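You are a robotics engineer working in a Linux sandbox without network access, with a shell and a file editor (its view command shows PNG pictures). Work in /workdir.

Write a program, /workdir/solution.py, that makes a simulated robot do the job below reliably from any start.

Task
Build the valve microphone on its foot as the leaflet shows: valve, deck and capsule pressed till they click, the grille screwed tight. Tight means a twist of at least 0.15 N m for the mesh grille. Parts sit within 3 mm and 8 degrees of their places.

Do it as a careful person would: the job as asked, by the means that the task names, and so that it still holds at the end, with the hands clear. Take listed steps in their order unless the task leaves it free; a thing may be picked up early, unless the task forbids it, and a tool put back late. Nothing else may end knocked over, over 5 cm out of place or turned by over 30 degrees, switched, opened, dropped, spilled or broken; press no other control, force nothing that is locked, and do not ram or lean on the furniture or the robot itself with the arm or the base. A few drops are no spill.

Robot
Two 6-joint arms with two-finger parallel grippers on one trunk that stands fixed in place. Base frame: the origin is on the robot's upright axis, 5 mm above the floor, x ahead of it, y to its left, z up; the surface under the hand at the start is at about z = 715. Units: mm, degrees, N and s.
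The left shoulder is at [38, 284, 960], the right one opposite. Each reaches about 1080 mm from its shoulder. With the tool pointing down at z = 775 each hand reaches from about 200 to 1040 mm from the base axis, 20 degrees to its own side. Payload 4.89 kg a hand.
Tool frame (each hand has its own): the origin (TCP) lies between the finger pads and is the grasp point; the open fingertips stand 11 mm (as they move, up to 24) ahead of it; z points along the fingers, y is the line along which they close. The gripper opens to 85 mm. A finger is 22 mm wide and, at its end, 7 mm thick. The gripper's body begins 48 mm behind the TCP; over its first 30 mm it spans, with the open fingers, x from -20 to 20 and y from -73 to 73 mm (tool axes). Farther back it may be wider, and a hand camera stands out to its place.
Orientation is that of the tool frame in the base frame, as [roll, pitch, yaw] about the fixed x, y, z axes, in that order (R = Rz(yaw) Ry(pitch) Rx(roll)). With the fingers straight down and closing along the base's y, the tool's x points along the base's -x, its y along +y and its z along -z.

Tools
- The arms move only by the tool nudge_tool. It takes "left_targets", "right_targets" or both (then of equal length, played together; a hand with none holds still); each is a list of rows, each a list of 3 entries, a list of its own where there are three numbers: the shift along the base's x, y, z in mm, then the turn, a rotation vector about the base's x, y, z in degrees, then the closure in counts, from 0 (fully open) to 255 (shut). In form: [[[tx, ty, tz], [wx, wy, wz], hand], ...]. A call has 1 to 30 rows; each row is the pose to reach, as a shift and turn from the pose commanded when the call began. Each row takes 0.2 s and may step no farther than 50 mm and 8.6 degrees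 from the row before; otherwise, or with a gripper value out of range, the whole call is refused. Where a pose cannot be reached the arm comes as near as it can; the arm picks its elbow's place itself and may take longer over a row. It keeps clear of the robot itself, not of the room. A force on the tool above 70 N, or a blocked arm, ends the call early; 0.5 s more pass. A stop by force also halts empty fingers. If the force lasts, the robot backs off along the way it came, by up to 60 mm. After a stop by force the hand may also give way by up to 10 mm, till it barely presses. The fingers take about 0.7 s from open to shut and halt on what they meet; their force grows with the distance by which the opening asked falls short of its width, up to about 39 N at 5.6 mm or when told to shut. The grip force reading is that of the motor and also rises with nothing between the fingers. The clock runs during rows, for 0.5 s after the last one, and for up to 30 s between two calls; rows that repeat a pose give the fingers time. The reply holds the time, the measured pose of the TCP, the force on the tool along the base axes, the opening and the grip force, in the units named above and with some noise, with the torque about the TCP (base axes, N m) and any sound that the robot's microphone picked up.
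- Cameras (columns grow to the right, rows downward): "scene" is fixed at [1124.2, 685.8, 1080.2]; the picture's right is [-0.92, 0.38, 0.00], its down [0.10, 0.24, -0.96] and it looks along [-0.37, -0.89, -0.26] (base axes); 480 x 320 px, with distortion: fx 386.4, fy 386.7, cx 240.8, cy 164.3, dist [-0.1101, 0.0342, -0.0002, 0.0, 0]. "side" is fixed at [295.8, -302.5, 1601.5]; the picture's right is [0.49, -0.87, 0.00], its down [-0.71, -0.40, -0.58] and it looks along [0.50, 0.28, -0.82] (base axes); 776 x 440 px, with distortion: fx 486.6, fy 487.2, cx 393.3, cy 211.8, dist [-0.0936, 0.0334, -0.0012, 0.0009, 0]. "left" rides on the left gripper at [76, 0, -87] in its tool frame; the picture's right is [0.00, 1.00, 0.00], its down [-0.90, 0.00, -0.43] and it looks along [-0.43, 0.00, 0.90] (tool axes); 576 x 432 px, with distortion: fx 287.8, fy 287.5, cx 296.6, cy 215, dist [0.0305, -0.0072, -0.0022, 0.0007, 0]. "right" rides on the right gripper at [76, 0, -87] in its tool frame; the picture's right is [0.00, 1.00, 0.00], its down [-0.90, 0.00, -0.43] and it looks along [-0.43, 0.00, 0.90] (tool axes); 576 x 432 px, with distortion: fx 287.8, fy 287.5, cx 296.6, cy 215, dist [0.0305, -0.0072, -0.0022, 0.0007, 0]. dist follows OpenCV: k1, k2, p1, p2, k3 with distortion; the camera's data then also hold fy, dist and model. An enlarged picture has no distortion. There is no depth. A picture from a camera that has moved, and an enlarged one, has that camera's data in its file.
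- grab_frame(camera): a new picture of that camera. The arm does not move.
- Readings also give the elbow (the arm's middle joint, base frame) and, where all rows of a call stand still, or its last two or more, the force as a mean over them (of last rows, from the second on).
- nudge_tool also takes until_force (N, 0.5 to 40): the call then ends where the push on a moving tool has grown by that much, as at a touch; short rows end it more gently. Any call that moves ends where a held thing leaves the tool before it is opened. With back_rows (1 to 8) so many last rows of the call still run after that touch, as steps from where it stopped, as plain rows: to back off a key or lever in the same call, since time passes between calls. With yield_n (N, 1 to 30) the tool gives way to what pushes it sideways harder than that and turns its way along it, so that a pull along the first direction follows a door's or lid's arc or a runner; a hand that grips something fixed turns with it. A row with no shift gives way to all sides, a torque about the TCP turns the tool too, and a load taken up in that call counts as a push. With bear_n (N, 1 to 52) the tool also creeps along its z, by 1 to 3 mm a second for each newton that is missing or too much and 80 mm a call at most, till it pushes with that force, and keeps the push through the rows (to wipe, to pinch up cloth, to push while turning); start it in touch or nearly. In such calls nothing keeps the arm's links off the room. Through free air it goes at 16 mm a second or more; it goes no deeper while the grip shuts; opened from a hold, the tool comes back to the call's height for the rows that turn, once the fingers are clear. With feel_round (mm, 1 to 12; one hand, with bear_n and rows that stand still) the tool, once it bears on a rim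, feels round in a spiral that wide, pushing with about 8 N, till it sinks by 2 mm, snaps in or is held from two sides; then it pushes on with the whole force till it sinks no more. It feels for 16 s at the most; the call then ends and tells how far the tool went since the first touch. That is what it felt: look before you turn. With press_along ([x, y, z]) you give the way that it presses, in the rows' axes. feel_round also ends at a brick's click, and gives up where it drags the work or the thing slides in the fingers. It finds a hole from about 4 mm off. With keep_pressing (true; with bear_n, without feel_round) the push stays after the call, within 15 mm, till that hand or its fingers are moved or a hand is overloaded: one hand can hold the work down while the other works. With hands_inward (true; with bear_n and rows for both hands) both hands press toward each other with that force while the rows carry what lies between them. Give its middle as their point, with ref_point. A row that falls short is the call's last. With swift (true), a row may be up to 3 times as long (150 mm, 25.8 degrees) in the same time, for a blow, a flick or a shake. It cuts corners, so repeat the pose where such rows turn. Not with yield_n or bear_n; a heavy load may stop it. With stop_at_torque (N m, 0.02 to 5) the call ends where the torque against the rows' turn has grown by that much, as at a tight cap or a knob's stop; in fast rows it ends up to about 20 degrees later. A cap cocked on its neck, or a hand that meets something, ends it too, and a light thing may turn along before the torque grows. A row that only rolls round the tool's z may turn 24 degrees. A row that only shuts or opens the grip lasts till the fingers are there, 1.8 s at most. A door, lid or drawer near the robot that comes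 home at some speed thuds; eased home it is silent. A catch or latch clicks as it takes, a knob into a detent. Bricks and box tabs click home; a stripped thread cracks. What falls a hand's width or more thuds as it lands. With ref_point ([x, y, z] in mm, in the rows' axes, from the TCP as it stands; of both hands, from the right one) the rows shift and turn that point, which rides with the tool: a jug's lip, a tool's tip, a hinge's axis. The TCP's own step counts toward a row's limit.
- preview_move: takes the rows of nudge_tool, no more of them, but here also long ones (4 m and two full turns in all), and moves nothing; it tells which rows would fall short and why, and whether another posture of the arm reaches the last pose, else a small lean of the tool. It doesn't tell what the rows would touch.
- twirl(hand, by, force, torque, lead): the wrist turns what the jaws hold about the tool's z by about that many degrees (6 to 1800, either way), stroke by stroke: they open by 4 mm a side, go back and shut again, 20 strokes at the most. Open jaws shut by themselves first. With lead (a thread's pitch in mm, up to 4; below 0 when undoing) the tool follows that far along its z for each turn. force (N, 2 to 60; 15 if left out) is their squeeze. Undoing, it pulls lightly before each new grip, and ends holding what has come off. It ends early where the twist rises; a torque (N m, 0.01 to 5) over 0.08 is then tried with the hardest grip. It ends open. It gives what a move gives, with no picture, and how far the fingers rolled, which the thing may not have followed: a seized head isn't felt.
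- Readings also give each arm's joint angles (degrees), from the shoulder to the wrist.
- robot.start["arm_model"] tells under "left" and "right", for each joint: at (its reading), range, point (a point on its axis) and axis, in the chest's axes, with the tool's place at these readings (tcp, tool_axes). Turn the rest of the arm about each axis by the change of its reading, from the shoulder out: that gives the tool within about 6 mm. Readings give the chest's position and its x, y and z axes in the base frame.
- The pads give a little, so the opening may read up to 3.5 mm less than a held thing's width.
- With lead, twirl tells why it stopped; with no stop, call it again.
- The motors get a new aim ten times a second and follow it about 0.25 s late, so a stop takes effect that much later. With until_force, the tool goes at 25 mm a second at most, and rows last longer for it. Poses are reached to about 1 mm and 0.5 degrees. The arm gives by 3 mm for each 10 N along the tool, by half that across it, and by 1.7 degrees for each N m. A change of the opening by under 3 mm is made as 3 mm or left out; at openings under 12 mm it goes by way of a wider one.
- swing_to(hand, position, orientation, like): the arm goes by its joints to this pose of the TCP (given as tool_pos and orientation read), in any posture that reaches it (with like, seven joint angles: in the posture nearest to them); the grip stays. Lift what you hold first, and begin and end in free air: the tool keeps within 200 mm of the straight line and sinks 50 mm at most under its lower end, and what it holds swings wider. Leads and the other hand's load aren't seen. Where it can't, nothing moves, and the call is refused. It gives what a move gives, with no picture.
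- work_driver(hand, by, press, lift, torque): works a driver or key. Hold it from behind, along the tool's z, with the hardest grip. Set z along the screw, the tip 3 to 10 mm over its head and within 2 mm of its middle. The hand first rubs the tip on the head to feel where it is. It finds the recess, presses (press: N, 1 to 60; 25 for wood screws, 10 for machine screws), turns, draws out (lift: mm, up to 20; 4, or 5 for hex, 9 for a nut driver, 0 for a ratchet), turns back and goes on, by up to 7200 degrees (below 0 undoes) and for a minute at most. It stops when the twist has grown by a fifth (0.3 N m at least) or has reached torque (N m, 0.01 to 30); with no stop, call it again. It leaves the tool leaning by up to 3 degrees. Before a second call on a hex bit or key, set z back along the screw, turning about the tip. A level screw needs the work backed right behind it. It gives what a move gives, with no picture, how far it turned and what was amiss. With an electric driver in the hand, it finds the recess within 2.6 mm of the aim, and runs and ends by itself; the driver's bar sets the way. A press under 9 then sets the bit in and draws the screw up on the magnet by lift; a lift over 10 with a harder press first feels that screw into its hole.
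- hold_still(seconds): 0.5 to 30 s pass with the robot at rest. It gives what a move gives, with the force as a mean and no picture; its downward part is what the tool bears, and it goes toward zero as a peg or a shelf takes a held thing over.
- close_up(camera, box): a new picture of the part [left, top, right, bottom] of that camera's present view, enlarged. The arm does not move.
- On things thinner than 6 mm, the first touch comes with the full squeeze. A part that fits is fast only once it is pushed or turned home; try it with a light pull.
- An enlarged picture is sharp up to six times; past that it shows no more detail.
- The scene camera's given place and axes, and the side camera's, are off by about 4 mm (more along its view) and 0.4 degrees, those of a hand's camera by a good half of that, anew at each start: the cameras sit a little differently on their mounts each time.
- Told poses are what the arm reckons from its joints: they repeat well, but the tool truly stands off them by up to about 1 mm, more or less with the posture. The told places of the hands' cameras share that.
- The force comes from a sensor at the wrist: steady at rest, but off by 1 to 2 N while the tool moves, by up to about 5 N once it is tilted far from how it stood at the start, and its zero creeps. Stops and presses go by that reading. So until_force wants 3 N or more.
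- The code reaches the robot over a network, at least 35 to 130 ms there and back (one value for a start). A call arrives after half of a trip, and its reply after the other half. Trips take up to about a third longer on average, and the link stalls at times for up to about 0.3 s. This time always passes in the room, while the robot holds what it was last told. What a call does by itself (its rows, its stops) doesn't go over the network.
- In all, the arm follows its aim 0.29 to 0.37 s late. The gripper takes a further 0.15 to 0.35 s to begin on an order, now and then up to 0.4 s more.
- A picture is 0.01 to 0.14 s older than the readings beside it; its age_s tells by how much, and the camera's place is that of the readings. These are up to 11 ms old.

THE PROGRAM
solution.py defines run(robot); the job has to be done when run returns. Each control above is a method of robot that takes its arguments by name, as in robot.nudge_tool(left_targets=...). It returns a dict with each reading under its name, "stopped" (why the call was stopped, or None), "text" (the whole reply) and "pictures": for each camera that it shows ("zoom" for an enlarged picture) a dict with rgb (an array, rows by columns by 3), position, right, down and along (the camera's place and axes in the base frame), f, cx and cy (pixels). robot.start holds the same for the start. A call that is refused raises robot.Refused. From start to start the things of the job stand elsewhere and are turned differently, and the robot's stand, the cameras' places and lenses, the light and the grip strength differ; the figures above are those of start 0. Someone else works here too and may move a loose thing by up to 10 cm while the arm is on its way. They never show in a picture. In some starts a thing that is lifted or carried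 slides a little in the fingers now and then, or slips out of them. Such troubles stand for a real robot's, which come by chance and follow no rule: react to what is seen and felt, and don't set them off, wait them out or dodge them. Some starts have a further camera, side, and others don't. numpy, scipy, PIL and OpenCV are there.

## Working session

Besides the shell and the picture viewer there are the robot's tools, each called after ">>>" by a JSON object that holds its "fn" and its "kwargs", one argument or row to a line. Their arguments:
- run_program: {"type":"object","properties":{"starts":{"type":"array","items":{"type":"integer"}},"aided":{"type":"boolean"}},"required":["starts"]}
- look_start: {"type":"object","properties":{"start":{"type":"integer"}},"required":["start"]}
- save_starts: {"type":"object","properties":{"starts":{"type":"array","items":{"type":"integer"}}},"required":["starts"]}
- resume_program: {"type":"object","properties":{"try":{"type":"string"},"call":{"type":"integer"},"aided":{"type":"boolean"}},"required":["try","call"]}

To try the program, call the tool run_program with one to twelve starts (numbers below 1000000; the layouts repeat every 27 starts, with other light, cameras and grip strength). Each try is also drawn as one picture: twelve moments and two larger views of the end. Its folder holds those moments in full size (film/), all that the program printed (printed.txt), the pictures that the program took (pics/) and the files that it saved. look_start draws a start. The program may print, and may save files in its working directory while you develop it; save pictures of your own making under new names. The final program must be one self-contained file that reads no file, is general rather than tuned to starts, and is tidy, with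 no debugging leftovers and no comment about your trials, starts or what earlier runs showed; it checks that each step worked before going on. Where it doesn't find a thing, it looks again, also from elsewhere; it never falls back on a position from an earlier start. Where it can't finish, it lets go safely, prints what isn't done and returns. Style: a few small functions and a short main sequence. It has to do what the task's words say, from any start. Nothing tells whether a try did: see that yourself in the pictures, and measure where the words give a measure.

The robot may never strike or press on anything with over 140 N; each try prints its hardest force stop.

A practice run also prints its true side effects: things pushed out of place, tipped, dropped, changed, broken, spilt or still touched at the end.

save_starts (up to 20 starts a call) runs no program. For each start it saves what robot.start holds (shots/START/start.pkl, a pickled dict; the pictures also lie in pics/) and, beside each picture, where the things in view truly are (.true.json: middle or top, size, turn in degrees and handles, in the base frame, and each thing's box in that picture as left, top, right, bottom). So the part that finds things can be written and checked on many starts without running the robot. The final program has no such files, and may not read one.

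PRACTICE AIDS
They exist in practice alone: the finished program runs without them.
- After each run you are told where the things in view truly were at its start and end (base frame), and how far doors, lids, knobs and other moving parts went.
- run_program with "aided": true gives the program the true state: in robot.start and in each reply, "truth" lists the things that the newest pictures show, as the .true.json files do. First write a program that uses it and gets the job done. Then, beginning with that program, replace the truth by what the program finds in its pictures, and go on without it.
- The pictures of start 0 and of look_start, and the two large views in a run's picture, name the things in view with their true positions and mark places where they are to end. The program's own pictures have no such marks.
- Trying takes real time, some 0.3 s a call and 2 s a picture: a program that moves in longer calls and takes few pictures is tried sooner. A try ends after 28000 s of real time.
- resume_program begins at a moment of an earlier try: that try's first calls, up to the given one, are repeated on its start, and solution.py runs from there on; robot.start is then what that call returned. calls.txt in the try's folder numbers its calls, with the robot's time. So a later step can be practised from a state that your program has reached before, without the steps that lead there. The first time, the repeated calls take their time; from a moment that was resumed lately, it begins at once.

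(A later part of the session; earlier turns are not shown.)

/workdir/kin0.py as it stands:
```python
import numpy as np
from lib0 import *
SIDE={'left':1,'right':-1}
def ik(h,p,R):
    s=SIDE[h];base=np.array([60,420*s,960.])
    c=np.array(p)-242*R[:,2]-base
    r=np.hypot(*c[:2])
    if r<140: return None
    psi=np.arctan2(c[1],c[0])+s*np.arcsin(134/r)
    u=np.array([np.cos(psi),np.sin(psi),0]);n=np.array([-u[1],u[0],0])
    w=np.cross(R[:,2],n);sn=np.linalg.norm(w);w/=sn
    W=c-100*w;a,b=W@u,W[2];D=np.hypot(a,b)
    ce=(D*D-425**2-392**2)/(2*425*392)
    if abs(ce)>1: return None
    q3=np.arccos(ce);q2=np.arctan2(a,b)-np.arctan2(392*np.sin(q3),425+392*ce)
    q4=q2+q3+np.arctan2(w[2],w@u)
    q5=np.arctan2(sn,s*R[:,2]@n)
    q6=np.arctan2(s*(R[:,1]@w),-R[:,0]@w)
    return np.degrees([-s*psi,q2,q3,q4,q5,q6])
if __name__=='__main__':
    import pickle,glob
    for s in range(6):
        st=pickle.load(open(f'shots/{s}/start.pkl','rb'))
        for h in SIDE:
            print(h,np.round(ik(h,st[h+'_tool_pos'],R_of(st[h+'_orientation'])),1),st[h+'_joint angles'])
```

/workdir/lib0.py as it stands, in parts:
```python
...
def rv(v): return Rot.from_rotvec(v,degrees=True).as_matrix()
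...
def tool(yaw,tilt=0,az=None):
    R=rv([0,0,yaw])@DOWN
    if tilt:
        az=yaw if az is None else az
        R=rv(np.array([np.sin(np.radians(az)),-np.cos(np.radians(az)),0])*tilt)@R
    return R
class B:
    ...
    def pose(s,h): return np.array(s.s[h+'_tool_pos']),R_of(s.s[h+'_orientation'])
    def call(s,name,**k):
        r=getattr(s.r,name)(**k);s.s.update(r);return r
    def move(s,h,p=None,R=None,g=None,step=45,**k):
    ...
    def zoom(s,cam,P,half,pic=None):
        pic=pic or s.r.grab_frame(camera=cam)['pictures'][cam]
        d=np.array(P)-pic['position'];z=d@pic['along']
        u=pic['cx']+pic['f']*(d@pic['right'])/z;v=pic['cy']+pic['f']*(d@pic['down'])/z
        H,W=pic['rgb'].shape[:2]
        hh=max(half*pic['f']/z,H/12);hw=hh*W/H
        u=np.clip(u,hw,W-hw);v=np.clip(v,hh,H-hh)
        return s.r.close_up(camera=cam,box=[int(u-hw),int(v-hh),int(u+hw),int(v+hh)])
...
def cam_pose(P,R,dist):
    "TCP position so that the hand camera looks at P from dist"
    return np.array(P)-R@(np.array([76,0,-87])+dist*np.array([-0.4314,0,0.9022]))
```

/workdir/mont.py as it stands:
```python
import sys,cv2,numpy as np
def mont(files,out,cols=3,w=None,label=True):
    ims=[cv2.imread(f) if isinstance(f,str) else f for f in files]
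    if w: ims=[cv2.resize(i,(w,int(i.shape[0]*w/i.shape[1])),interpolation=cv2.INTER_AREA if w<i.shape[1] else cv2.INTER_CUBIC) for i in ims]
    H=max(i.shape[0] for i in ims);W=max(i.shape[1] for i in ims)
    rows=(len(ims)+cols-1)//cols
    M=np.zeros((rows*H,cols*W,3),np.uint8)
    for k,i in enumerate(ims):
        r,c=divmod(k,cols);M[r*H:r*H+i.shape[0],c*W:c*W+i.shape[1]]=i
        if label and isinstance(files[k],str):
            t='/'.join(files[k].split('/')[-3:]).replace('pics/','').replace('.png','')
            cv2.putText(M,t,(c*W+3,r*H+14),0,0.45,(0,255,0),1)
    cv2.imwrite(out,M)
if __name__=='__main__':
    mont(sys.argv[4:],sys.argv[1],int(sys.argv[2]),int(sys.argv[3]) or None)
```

```bash
cd /workdir && sed -i 's/q6=np.arctan2(s\*(R\[:,1\]@w)/q6=np.arctan2(-s*(R[:,1]@w)/' kin0.py && cat > solution.py <<'EOF'
import sys,os,time,pickle
sys.path.insert(0,'/workdir')
from kin0 import *
def tip(w): return 11+np.sqrt(57.15**2-(w/2-4.9)**2)-43.04
def cnt(w): return int(np.clip((85-w)/85*230,0,255))
def frame(z,x):
    z=np.array(z,float);z/=np.linalg.norm(z);x=np.array(x,float);x-=z*(x@z);x/=np.linalg.norm(x)
    return np.stack([x,np.cross(z,x),z],1)
def run(robot):
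    b=B(robot);out=[]
    T={t['name'].split()[-1]:t for t in robot.start['truth']}
    b.move('left',[560,330,1000],tool(0))
    for n,depth,yaw in [('capsule',9,20),('can',10,20),('tube',25,20),('grille',35,20),('foam',35,20),('ring',7,20)]:
        t=T[n if n!='foam' else 'windscreen'];c=np.array(t['centre']);d=t['size'][0];top=t['foot_top_z'][1]
        g=np.array([c[0],c[1],top-depth+tip(d)])
        b.move('right',[g[0]-60,g[1],950],tool(yaw),g=cnt(d+16))
        b.move('right',[g[0],g[1],880],tool(yaw))
        b.move('right',g,tool(yaw),step=25);b.move('right',g,tool(yaw))
        w0=b.s['right_width']
        r=b.move('right',g=255 if n!='foam' else cnt(d-8))
        print(n,'open',cnt(d+16),w0,'held',r['right_width'],r['right_finger_force'],r['stopped'],r['right_contact_force'])
        b.move('right',[g[0],g[1],880]);b.move('right',[g[0]-60,g[1],950])
        H=np.array([560,-30,1000.]);R=frame([0.5,1,0],[0,0,1])
        r=b.move('right',H,R);print(r['right_joint angles'],r['right_contact_force'],r['stopped'])
        P=H+R[:,2]*(g[2]-c[2])
        for k,RL in enumerate([frame([-0.2,-1,0],[0,0,1]),frame([.5,-.6,-.1],[0,0,1]),tool(-20)]):
            pl=cam_pose(P,RL,210)
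            print(' ik',ik('left',pl,RL))
            if k==0: continue
            b.move('left',pl,RL)
            r=b.zoom('left',P,max(t['size'])*.7)
            out.append((n,k,b.pose('right'),r['pictures']['zoom'],[q for q in r['truth'] if q['name']==t['name']]))
        b.move('left',[560,330,1000],tool(0))
        b.move('right',[g[0]-60,g[1],950],tool(yaw));b.move('right',[g[0],g[1],880],tool(yaw))
        b.move('right',g+[0,0,15],step=25);b.move('right',g,step=3)
        b.move('right',g=cnt(d+16));b.move('right',[g[0],g[1],880]);b.move('right',[g[0]-60,g[1],950])
    pickle.dump(out,open('out.pkl','wb'))
EOF
python3 - <<'EOF'
from kin0 import *
def frame(z,x):
    z=np.array(z,float);z/=np.linalg.norm(z);x=np.array(x,float);x-=z*(x@z);x/=np.linalg.norm(x)
    return np.stack([x,np.cross(z,x),z],1)
H=np.array([560,-30,1000.]);R=frame([0.5,1,0],[0,0,1]);print(ik('right',H,R))
P=H+R[:,2]*30
for RL in [frame([-0.2,-1,0],[0,0,1]),frame([.5,-.6,-.1],[0,0,1]),tool(-20),frame([0,-1,-.3],[-1,0,0]),frame([0,-1,-.6],[-1,0,0])]:
    print(cam_pose(P,RL,210),ik('left',cam_pose(P,RL,210),RL))
print(ik('right',H,frame([0,1,-.2],[-1,0,0])),ik('right',H,frame([0,1,0],[-1,0,0])))
EOF
```

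```text
[  5.66897508  42.51802579 119.69048607 252.20851186 147.76597374
 180.        ]
[ 593.5108593    97.30507292 1014.594     ] [ -4.82913015  33.48739686  87.16607906  30.65347592 163.86093738
  -0.        ]
[ 509.53951608   73.48508587 1027.48851503] [  5.31629141  26.90971143 138.38819298 245.05577529 134.41800062
 172.79257502]
[ 559.70253376    1.8242577  1102.462     ] [28.05671494 20.08361802 72.06471716 92.14833518 90.          8.05671494]
[ 558.82240786   94.97361257 1029.44223905] [ -4.7243842   12.34335918 117.2282875  114.21978504 162.66366033
 -16.04563866]
[ 558.82240786   84.69325588 1052.71626409] [ -0.71405493   8.23276862 112.66913127 119.71201024 149.02882854
  -1.38767378]
[  2.13119012  24.58541959 119.45342051 154.57204433 168.49359344
  10.74425773] [  1.59789407  48.05546825 103.31562524 241.37109349 178.40210593
  90.        ]
```

```bash
cd /workdir && python3 - <<'EOF'
import re
s=open('solution.py').read()
s=s.replace("R=frame([0.5,1,0],[0,0,1])","R=tool(90,60)")
s=s.replace("[frame([-0.2,-1,0],[0,0,1]),frame([.5,-.6,-.1],[0,0,1]),tool(-20)]","[tool(-90,5),tool(-90,68)]")
s=s.replace("            if k==0: continue\n","")
s=s.replace("pl=cam_pose(P,RL,210)","pl=cam_pose(P,RL,260)")
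s=s.replace("b.move('left',[560,330,1000],tool(0))","b.move('left',[560,250,1100],tool(-90,5))")
open('solution.py','w').write(s)
from kin0 import *
H=np.array([560,-30,1000.]);R=tool(90,60);print(ik('right',H,R));P=H+R[:,2]*30
for RL in [tool(-90,5),tool(-90,68)]: print(cam_pose(P,RL,260),ik('left',cam_pose(P,RL,260),RL))
EOF
```

```text
[  5.24043885  16.88158311 114.924335   140.79547626 149.58776335
 -79.60536121]
[ 560.           44.86889444 1128.85854371] [ 22.66759093  14.42993941  76.30449817  92.66553319  94.61290919
 -67.25462301]
[ 560.          146.35441074 1006.75076729] [  -9.84106246   11.20612248  116.64412911  104.92037638  155.99936596
 -114.84732165]
```

>>> {"fn": "run_program", "kwargs": {
  "starts": [3],
  "aided": true
}}

```text
start 3: the program crashed; ended at 2891 s after 1002 calls; force stops 0; side effects: pressed on lead with the arm or base; pressed on post back with the arm or base; picture: runs/006_start3/film.png
truly, at the start (base frame, mm): transformer can middle [679.0, -178.0, 737.0], turned -49.0 degrees; round circuit card middle [740.0, 140.0, 738.0], turned 80.0 degrees; trim ring middle [591.0, 90.0, 743.0], turned -126.0 degrees; body tube middle [506.0, -44.0, 769.0], turned 90.0 degrees; foam windscreen middle [664.0, -79.0, 764.0], turned 154.0 degrees; miniature valve middle [874.0, 36.0, 761.0], turned -174.0 degrees; capsule deck middle [945.0, 78.0, 747.0], turned 35.0 degrees; microphone capsule middle [888.0, -99.0, 748.0], turned -89.0 degrees; mesh grille middle [509.0, 50.0, 751.0], turned 100.0 degrees; coiled lead middle [423.0, -408.0, 1135.0], turned -84.0 degrees; yellow duster middle [468.0, -193.0, 743.0], its own corners [[375.0, -204.0, 726.0], [477.0, -178.0, 726.0], [571.0, -248.0, 726.0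], [394.0, -267.0, 726.0]], 30% lying open; microphone foot middle [766.0, 24.0, 807.0], turned -174.0 degrees
truly, at the end (base frame, mm): transformer can middle [679.0, -178.0, 737.0], turned -49.0 degrees; round circuit card middle [740.0, 140.0, 738.0], turned 80.0 degrees; trim ring middle [591.0, 90.0, 743.0], turned -126.0 degrees; body tube middle [506.0, -44.0, 769.0], turned 90.0 degrees; foam windscreen middle [664.0, -79.0, 764.0], turned 154.0 degrees; miniature valve middle [874.0, 36.0, 761.0], turned -174.0 degrees; capsule deck middle [945.0, 78.0, 747.0], turned 35.0 degrees; microphone capsule middle [888.0, -99.0, 748.0], turned -89.0 degrees; mesh grille middle [509.0, 50.0, 751.0], turned 100.0 degrees; yellow duster middle [468.0, -193.0, 743.0], its own corners [[375.0, -204.0, 726.0], [477.0, -178.0, 726.0], [571.0, -248.0, 726.0], [394.0, -267.0, 726.0]], 30% lying open; microphone foot middle [766.0, 24.0, 807.0], turned -174.0 degrees; microphone job board middle [769.0, -2.0, 731.0], turned -174.0 degrees; capsule holder middle [885.0, -67.0, 743.0], turned -174.0 degrees
_link.py", line 75, in <module>
  File "solution.py", line 34, in run
    b.move('right',g+[0,0,15],step=25);b.move('right',g,step=3)
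                                       ~~~~~~^^^^^^^^^^^^^^^^^^
  File "/workdir/lib0.py", line 25, in move
    s.move(h,p0+d/2,rv(w/2)@R0,step=step,**k);return s.move(h,p,R,step=step,**k)
    ~~~~~~^^^^^^^^^^^^^^^^^^^^^^^^^^^^^^^^^^^
  File "/workdir/lib0.py", line 25, in move
    s.move(h,p0+d/2,rv(w/2)@R0,step=step,**k);return s.move(h,p,R,step=step,**k)
    ~~~~~~^^^^^^^^^^^^^^^^^^^^^^^^^^^^^^^^^^^
  File "/workdir/lib0.py", line 25, in move
    s.move(h,p0+d/2,rv(w/2)@R0,step=step,**k);return s.move(h,p,R,step=step,**k)
                                                     ~~~~~~^^^^^^^^^^^^^^^^^^^^^
  [Previous line repeated 983 more times]
  File "/workdir/lib0.py", line 27, in move
    r=s.call('nudge_tool',**{h+'_targets':rows},**k)
  File "/workdir/lib0.py", line 17, in call
    r=getattr(s.r,name)(**k);s.s.update(r);return r
    ~~~~~~~~~^^^^^^^^^^^^^^^^^^^^^^^^^^^^^^^^^^^^^^^^^^^^^^^^^^^^^^^^^^^^^^^^^^^^^^^^^^^^^^^^^^^^
    for chunk in iterable:
                 ^^^^^^^^
    yield from _iterencode_dict(o, _current_indent_level)
    yield from chunks
    yield from chunks
    yield from chunks
    yield from chunks
    yield buf + _floatstr(value)
                ~~~~~~~~~^^^^^^^
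RecursionError: maximum recursion depth exceeded
```

```bash
cd /workdir && head -c 1500 runs/006_start3/printed.txt; head -40 runs/006_start3/calls.txt | tr '\n' ';'
```

```text
capsule open 102 51.2 held 0.0 40.4 None [0.6, 0.5, 0.4]
[11.1, 0.5, 0.0, 127.3, 149.1, 58.6, -34.2] [2.1, 0.7, -0.3] stopped in row 10 (right hand): the arm was blocked (forearm on something outside); the commanded pose is now the measured one
 ik [ 23.04018123  14.77654666  75.51402098  92.25166702  94.60025625
 -66.88104081]
 ik [  -9.34805238   11.10574239  116.62653206  105.83057614  156.18737163
 -113.72266386]
Traceback (most recent call last):
  File "solution.py", line 34, in run
    b.move('right',g+[0,0,15],step=25);b.move('right',g,step=3)
                                       ~~~~~~^^^^^^^^^^^^^^^^^^
  File "/workdir/lib0.py", line 25, in move
    s.move(h,p0+d/2,rv(w/2)@R0,step=step,**k);return s.move(h,p,R,step=step,**k)
    ~~~~~~^^^^^^^^^^^^^^^^^^^^^^^^^^^^^^^^^^^
  File "/workdir/lib0.py", line 25, in move
    s.move(h,p0+d/2,rv(w/2)@R0,step=step,**k);return s.move(h,p,R,step=step,**k)
    ~~~~~~^^^^^^^^^^^^^^^^^^^^^^^^^^^^^^^^^^^
  File "/workdir/lib0.py", line 25, in move
    s.move(h,p0+d/2,rv(w/2)@R0,step=step,**k);return s.move(h,p,R,step=step,**k)
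                                                     ~~~~~~^^^^^^^^^^^^^^^^^^^^^
  File "/workdir/lib0.py", line 27, in move
    r=s.call('nudge_tool',*1 3.1 s nudge_tool;2 5.1 s nudge_tool;3 6.9 s nudge_tool;4 8.7 s nudge_tool;5 10.8 s nudge_tool;6 12.7 s nudge_tool;7 14.5 s nudge_tool;8 16.9 s nudge_tool;9 20.1 s nudge_tool;10 21.9 s nudge_tool;11 21.9 s grab_frame;12 22.0 s close_up;13 24.4 s nudge_tool;14 24.5 s grab_frame;15 24.6 s close_up;16 26.9 s nudge_tool;17 28.6 s nudge_tool;18 30.4 s nudge_tool;19 32.3 s nudge_tool;20 35.2 s nudge_tool;21 38.0 s nudge_tool;22 40.9 s nudge_tool;23 43.7 s nudge_tool;24 46.4 s nudge_tool;25 49.0 s nudge_tool;26 51.7 s nudge_tool;27 54.4 s nudge_tool;28 57.2 s nudge_tool;29 59.9 s nudge_tool;30 62.5 s nudge_tool;31 65.2 s nudge_tool;32 68.0 s nudge_tool;33 70.8 s nudge_tool;34 73.6 s nudge_tool;35 76.5 s nudge_tool;36 79.3 s nudge_tool;37 82.3 s nudge_tool;38 85.2 s nudge_tool;39 88.1 s nudge_tool;40 91.0 s nudge_tool;# NOTES (dev memory)
```

View /workdir/runs/006_start3/film.png

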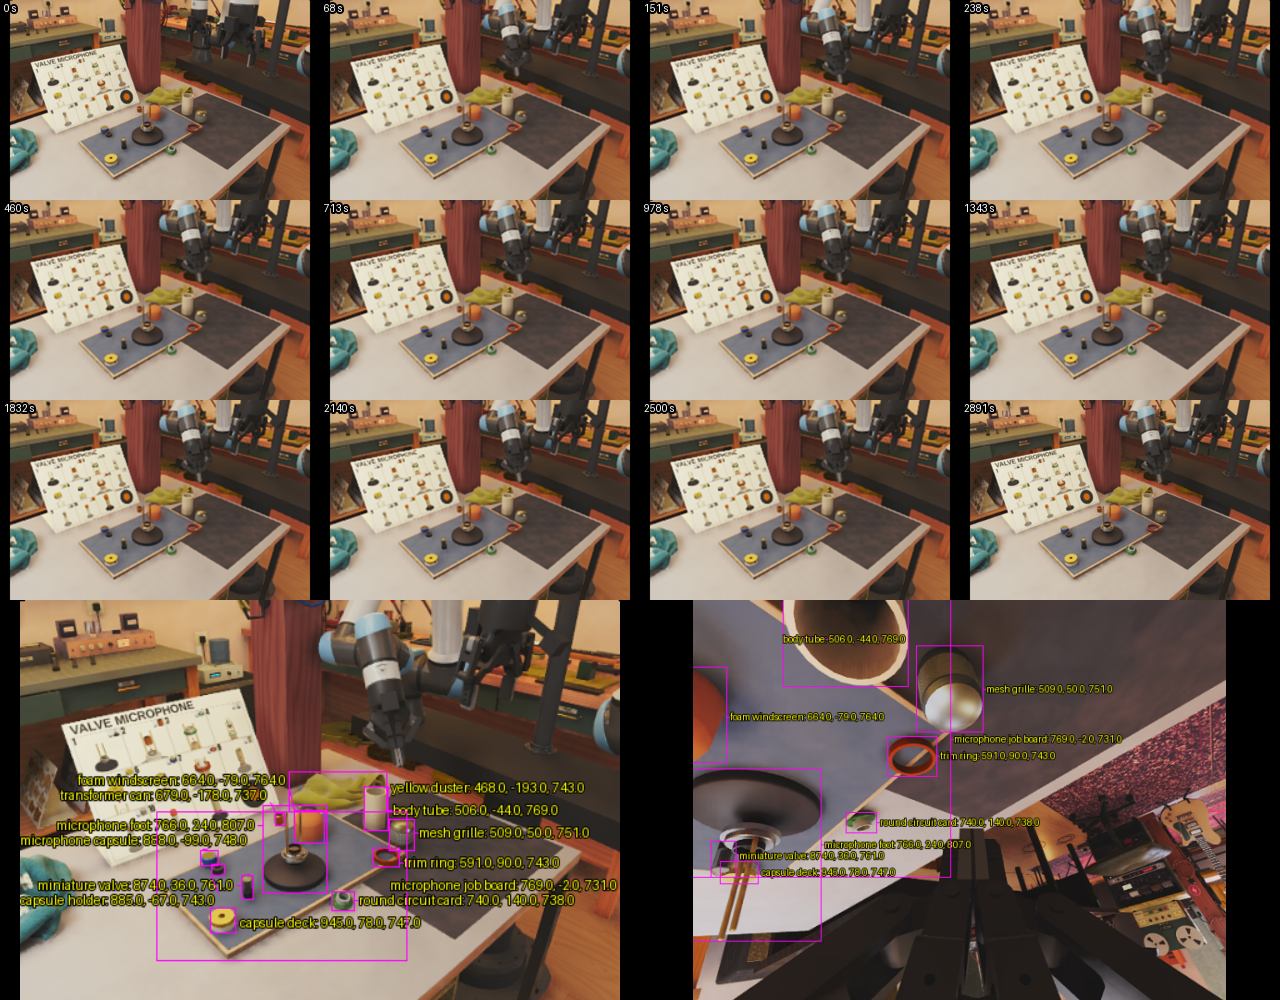

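```bash
cd /workdir
cat > top.py <<'EOF'
import json,glob,pickle,numpy as np,sys,cv2
from mont import mont
def proj(c,P):
    d=P-c['position'];z=d@c['along'];x=d@c['right']/z;y=d@c['down']/z
    k1,k2,p1,p2,_=c.get('dist',[0]*5);r2=x*x+y*y;k=1+k1*r2+k2*r2*r2
    u=c['cx']+c['f']*(x*k+2*p1*x*y+p2*(r2+2*x*x));v=c['cy']+c.get('fy',c['f'])*(y*k+p1*(r2+2*y*y)+2*p2*x*y)
    bad=(z<10)|(r2>2.2);return np.where(bad,-9,u),np.where(bad,-9,v)
def truth(s):
    th={}
    for f in glob.glob(f'shots/{s}/pics/*.true.json'):
        for t in json.load(open(f))['things']: th[t['name'].split()[-1]]=t
    return th
if __name__=='__main__':
  ims=[]
  for s in map(int,sys.argv[1:]):
    st=pickle.load(open(f'shots/{s}/start.pkl','rb'));th=truth(s)
    z=th['valve']['foot_top_z'][0]-12
    X,Y=np.meshgrid(np.arange(1350,0,-3.),np.arange(900,-900,-3.),indexing='ij')
    P=np.stack([X,Y,X*0+z],-1);c=st['pictures']['side'];u,v=proj(c,P)
    im=cv2.remap(c['rgb'][...,::-1].copy(),u.astype('f4'),v.astype('f4'),1)
    px=lambda p:(int((900-p[1])/3),int((1350-p[0])/3))
    for x in range(0,1400,200): cv2.line(im,px((x,900)),px((x,-900)),(90,90,90),1)
    for y in range(-800,900,200): cv2.line(im,px((0,y)),px((1350,y)),(90,90,90),1)
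    for b in (420,-420): cv2.circle(im,px((60,b)),20,(0,0,255),2);cv2.circle(im,px((60,b)),int(926/3),(0,0,255),1)
    if 'lead' in th: cv2.circle(im,px(th['lead']['centre']),4,(255,0,0),-1)
    cv2.putText(im,str(s),(5,25),0,.9,(0,255,0),2)
    ims.append(im)
  mont(ims,'v/a.png',3)
EOF
python3 top.py 1 3 4 6 11 16 7 12 29
```

```text
(no output)
```

View /workdir/v/a.png

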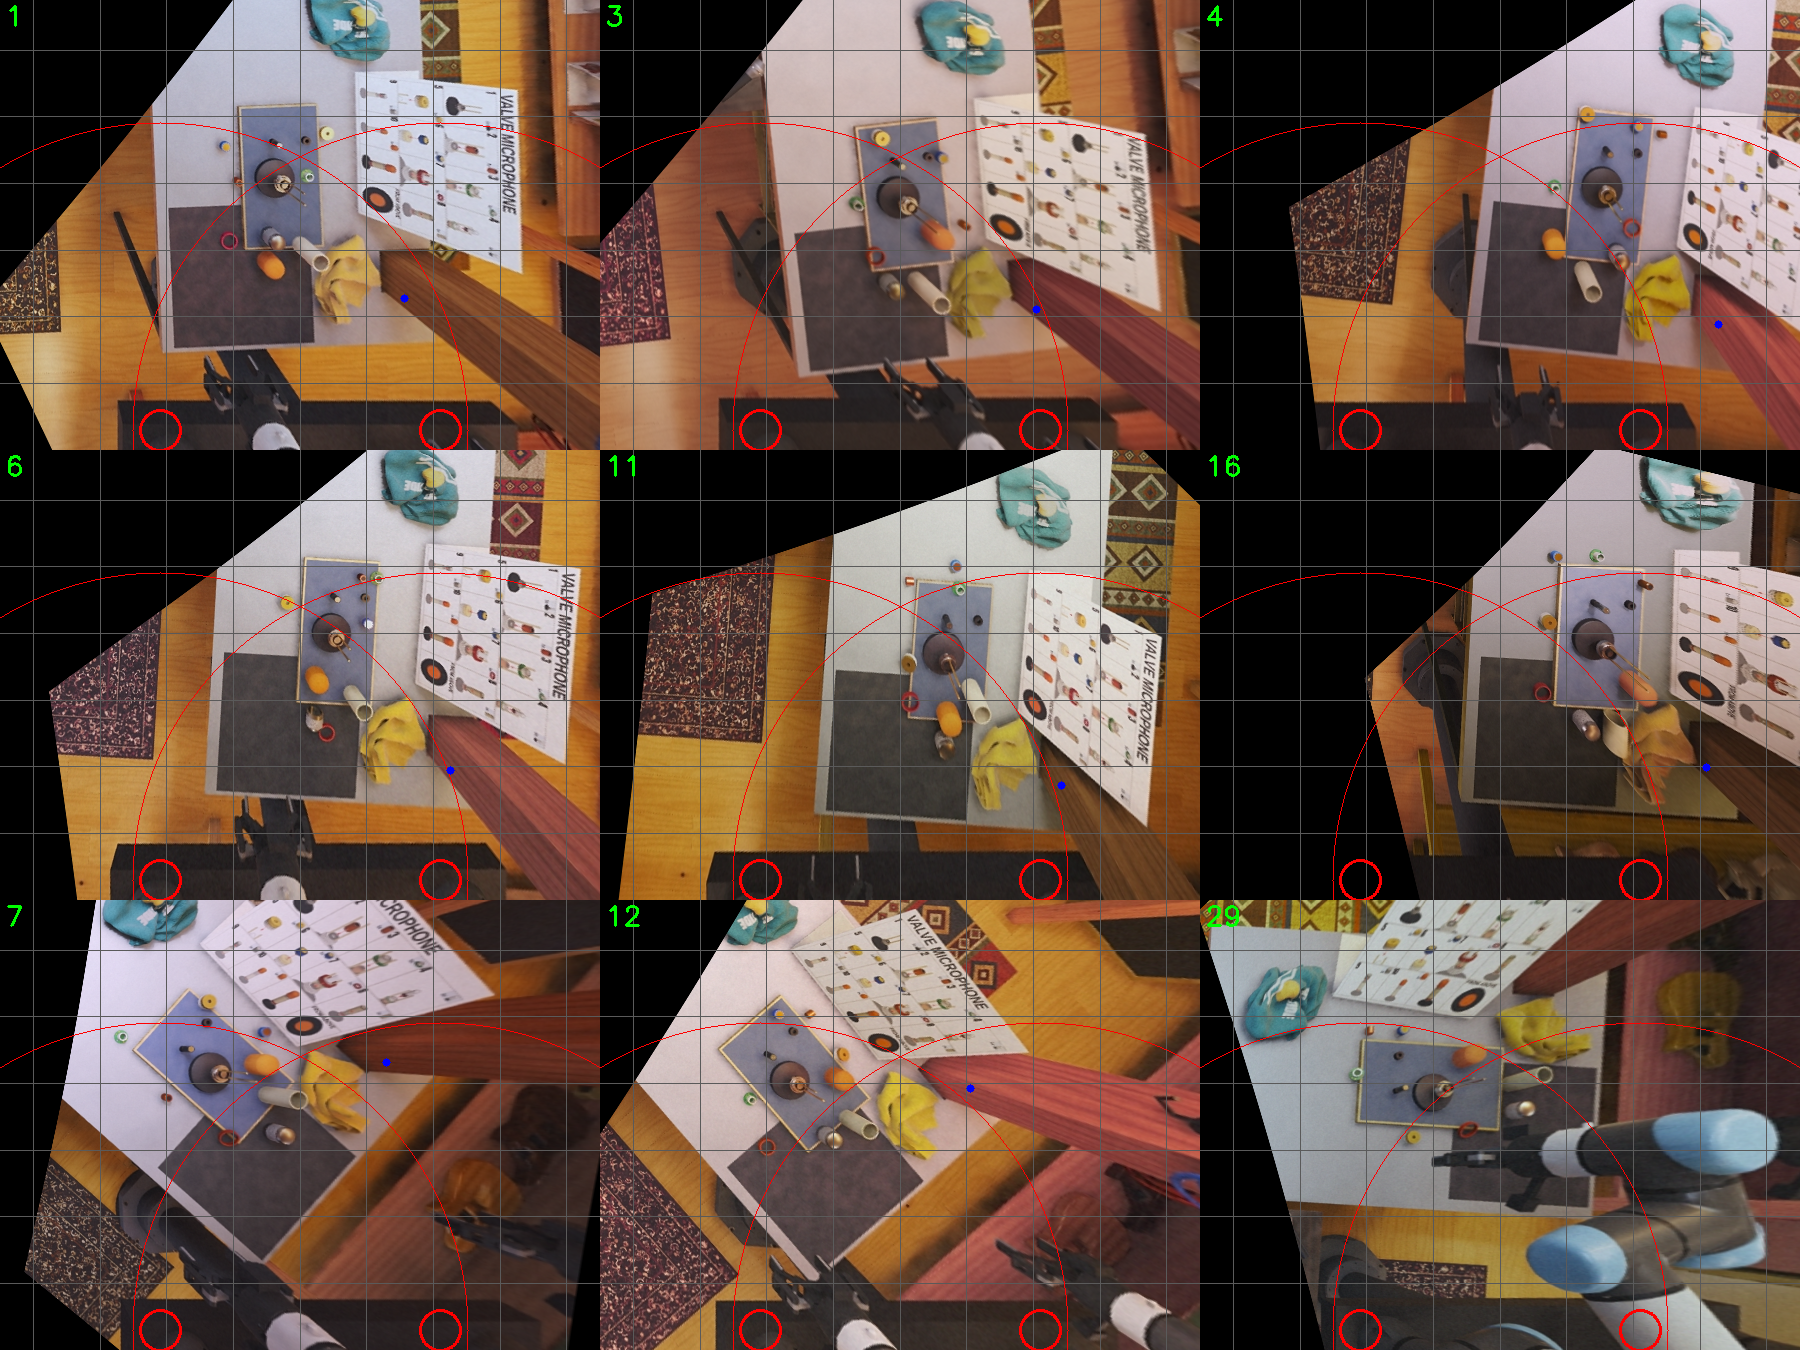

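```bash
cd /workdir && python3 - <<'EOF'
s=open('lib0.py').read()
s=s.replace("""        r=s.call('nudge_tool',**{h+'_targets':rows},**k)
        return r""","""        r=s.call('nudge_tool',**{h+'_targets':rows},**k)
        if r['stopped'] and not k: raise RuntimeError(r['stopped'])
        return r""")
s=s.replace("""            s.move(h,p0+d/2,rv(w/2)@R0,step=step,**k);return s.move(h,p,R,step=step,**k)""","""            n=30""")
s+='''
def tip(w): return 11+np.sqrt(57.15**2-(w/2-4.9)**2)-43.04
def cnt(w): return int(np.clip((85-w)/85*255,0,255))
'''
open('lib0.py','w').write(s)
EOF
cat > solution.py <<'EOF'
import sys,os,time,pickle
sys.path.insert(0,'/workdir')
from kin0 import *
def run(robot):
    b=B(robot);out=[]
    T={t['name'].split()[-1]:t for t in robot.start['truth']}
    PARK=([560,-250,1100],tool(90,5))
    b.move('right',*PARK)
    for n,depth,tl in [('deck',9,0),('capsule',9,0),('valve',18,0),('can',11,12),('tube',25,0),('grille',35,0),('windscreen',35,0),('ring',7,0)]:
        t=T[n];c=np.array(t['centre']);d=t['size'][0];top=t['foot_top_z'][1]
        R0=tool(-10,tl)
        g=np.array([c[0],c[1],top-depth])-R0[:,2]*tip(d)
        up=g+[-25 if tl else 0,0,110];hi=[g[0]-80,g[1],950]
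        b.move('left',hi,R0,g=cnt(d+16))
        b.move('left',up,R0)
        b.move('left',g,R0,step=25);b.move('left',g,R0)
        w0=b.s['left_width']
        r=b.move('left',g=255 if n!='windscreen' else cnt(d-8))
        print(n,'open',cnt(d+16),w0,'held',r['left_width'],r['left_finger_force'],r['left_contact_force'])
        r=b.move('left',g+[0,0,20],step=5);print('  lifted',r['left_contact_force'],r['text'][-100:] if 'click' in r['text'] else '')
        b.move('left',up);b.move('left',hi)
        H=np.array([560,30,1000.]);R=tool(-90,60)
        b.move('left',H,R)
        P=H+R@R0.T@(c-g)
        for k,RL in enumerate([tool(90,5),tool(90,68)]):
            b.move('right',cam_pose(P,RL,260),RL)
            r=b.zoom('right',P,max(t['size'])*.7)
            out.append((n,k,b.pose('left'),r['pictures']['zoom'],[q for q in r['truth'] if q['name']==t['name']]))
        b.move('right',*PARK)
        r=b.zoom('left',P,max(t['size'])*.9)
        b.move('left',hi,R0);b.move('left',up,R0)
        b.move('left',g+[0,0,20],step=25);b.move('left',g,step=3)
        b.move('left',g=cnt(d+16));b.move('left',up);b.move('left',hi)
    pickle.dump(out,open('out.pkl','wb'))
EOF
```

```text
(no output)
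```

>>> {"fn": "run_program", "kwargs": {
  "starts": [15],
  "aided": true
}}

```text
start 15: the program ran to its end; ended at 279 s after 201 calls; force stops 0; side effects: none; picture: runs/007_start15/film.png
truly, at the start (base frame, mm): transformer can middle [958.0, 145.0, 733.0], turned -88.0 degrees; round circuit card middle [1062.0, 258.0, 729.0], turned -164.0 degrees; trim ring middle [630.0, 281.0, 716.0], turned -57.0 degrees; body tube middle [808.0, 107.0, 763.0], turned -23.0 degrees; foam windscreen middle [690.0, -8.0, 736.0], turned -140.0 degrees; miniature valve middle [913.0, 306.0, 744.0], turned -135.0 degrees; capsule deck middle [785.0, 369.0, 720.0], turned 124.0 degrees; microphone capsule middle [770.0, 296.0, 732.0], turned 34.0 degrees; mesh grille middle [610.0, 114.0, 736.0], turned 61.0 degrees; yellow duster middle [735.0, -125.0, 729.0], its own corners [[669.0, -191.0, 712.0], [733.0, -107.0, 712.0], [850.0, -105.0, 712.0], [723.0, -228.0, 712.0]], 30% lying open; coiled lead middle [832.0, -322.0, 1121.0], turned -45.0 degrees
truly, at the end (base frame, mm): transformer can middle [958.0, 145.0, 733.0], turned -88.0 degrees; round circuit card middle [1062.0, 258.0, 729.0], turned -164.0 degrees; trim ring middle [629.0, 281.0, 716.0], turned -56.0 degrees; body tube middle [808.0, 107.0, 763.0], turned -23.0 degrees; foam windscreen middle [691.0, -8.0, 736.0], turned -140.0 degrees; miniature valve middle [912.0, 306.0, 744.0], turned -134.0 degrees; capsule deck middle [785.0, 368.0, 720.0], turned 125.0 degrees; microphone capsule middle [770.0, 296.0, 732.0], turned 34.0 degrees; mesh grille middle [610.0, 114.0, 736.0], turned 62.0 degrees; coiled lead middle [832.0, -322.0, 1121.0], turned -45.0 degrees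; microphone foot middle [836.0, 230.0, 787.0], turned -135.0 degrees; microphone job board middle [854.0, 212.0, 717.0], turned -135.0 degrees; yellow duster middle [735.0, -125.0, 729.0], its own corners [[669.0, -191.0, 712.0], [733.0, -107.0, 712.0], [850.0, -105.0, 712.0], [723.0, -228.0, 712.0]], 30% lying open
deck open 93 54.4 held 36.8 35.3 [-0.2, 0.2, 0.1]
  lifted [0.4, -0.1, -1.5] 
capsule open 120 45.2 held 28.8 35.6 [0.3, 0.0, -0.1]
  lifted [-0.2, -0.4, -0.8] 
valve open 156 33.2 held 17.2 35.6 [-0.1, 0.4, -0.9]
  lifted [0.7, -0.1, -1.1] 
can open 147 36.0 held 20.0 35.6 [0.3, -0.4, -0.2]
  lifted [0.6, -0.1, -0.3] 
tube open 69 62.0 held 45.2 35.4 [0.2, -0.3, 3.0]
  lifted [0.1, 0.3, -1.3] 
grille open 69 62.0 held 45.6 35.4 [0.2, -0.3, -0.4]
  lifted [0.1, 0.0, -0.9] 
windscreen open 36 73.6 held 50.0 4.9 [-0.4, -0.3, 2.8]
  lifted [-0.1, 0.9, -0.7] 
ring open 66 63.6 held 45.6 35.5 [-0.2, -0.4, -0.7]
  lifted [0.5, -0.3, -0.5]
```

```bash
cd /workdir && f=(runs/007_start15/pics/*zoom.png); python3 mont.py v/a.png 3 0 ${f[@]:0:12}; python3 mont.py v/b.png 3 0 ${f[@]:12:12}
```

```text
(no output)
```

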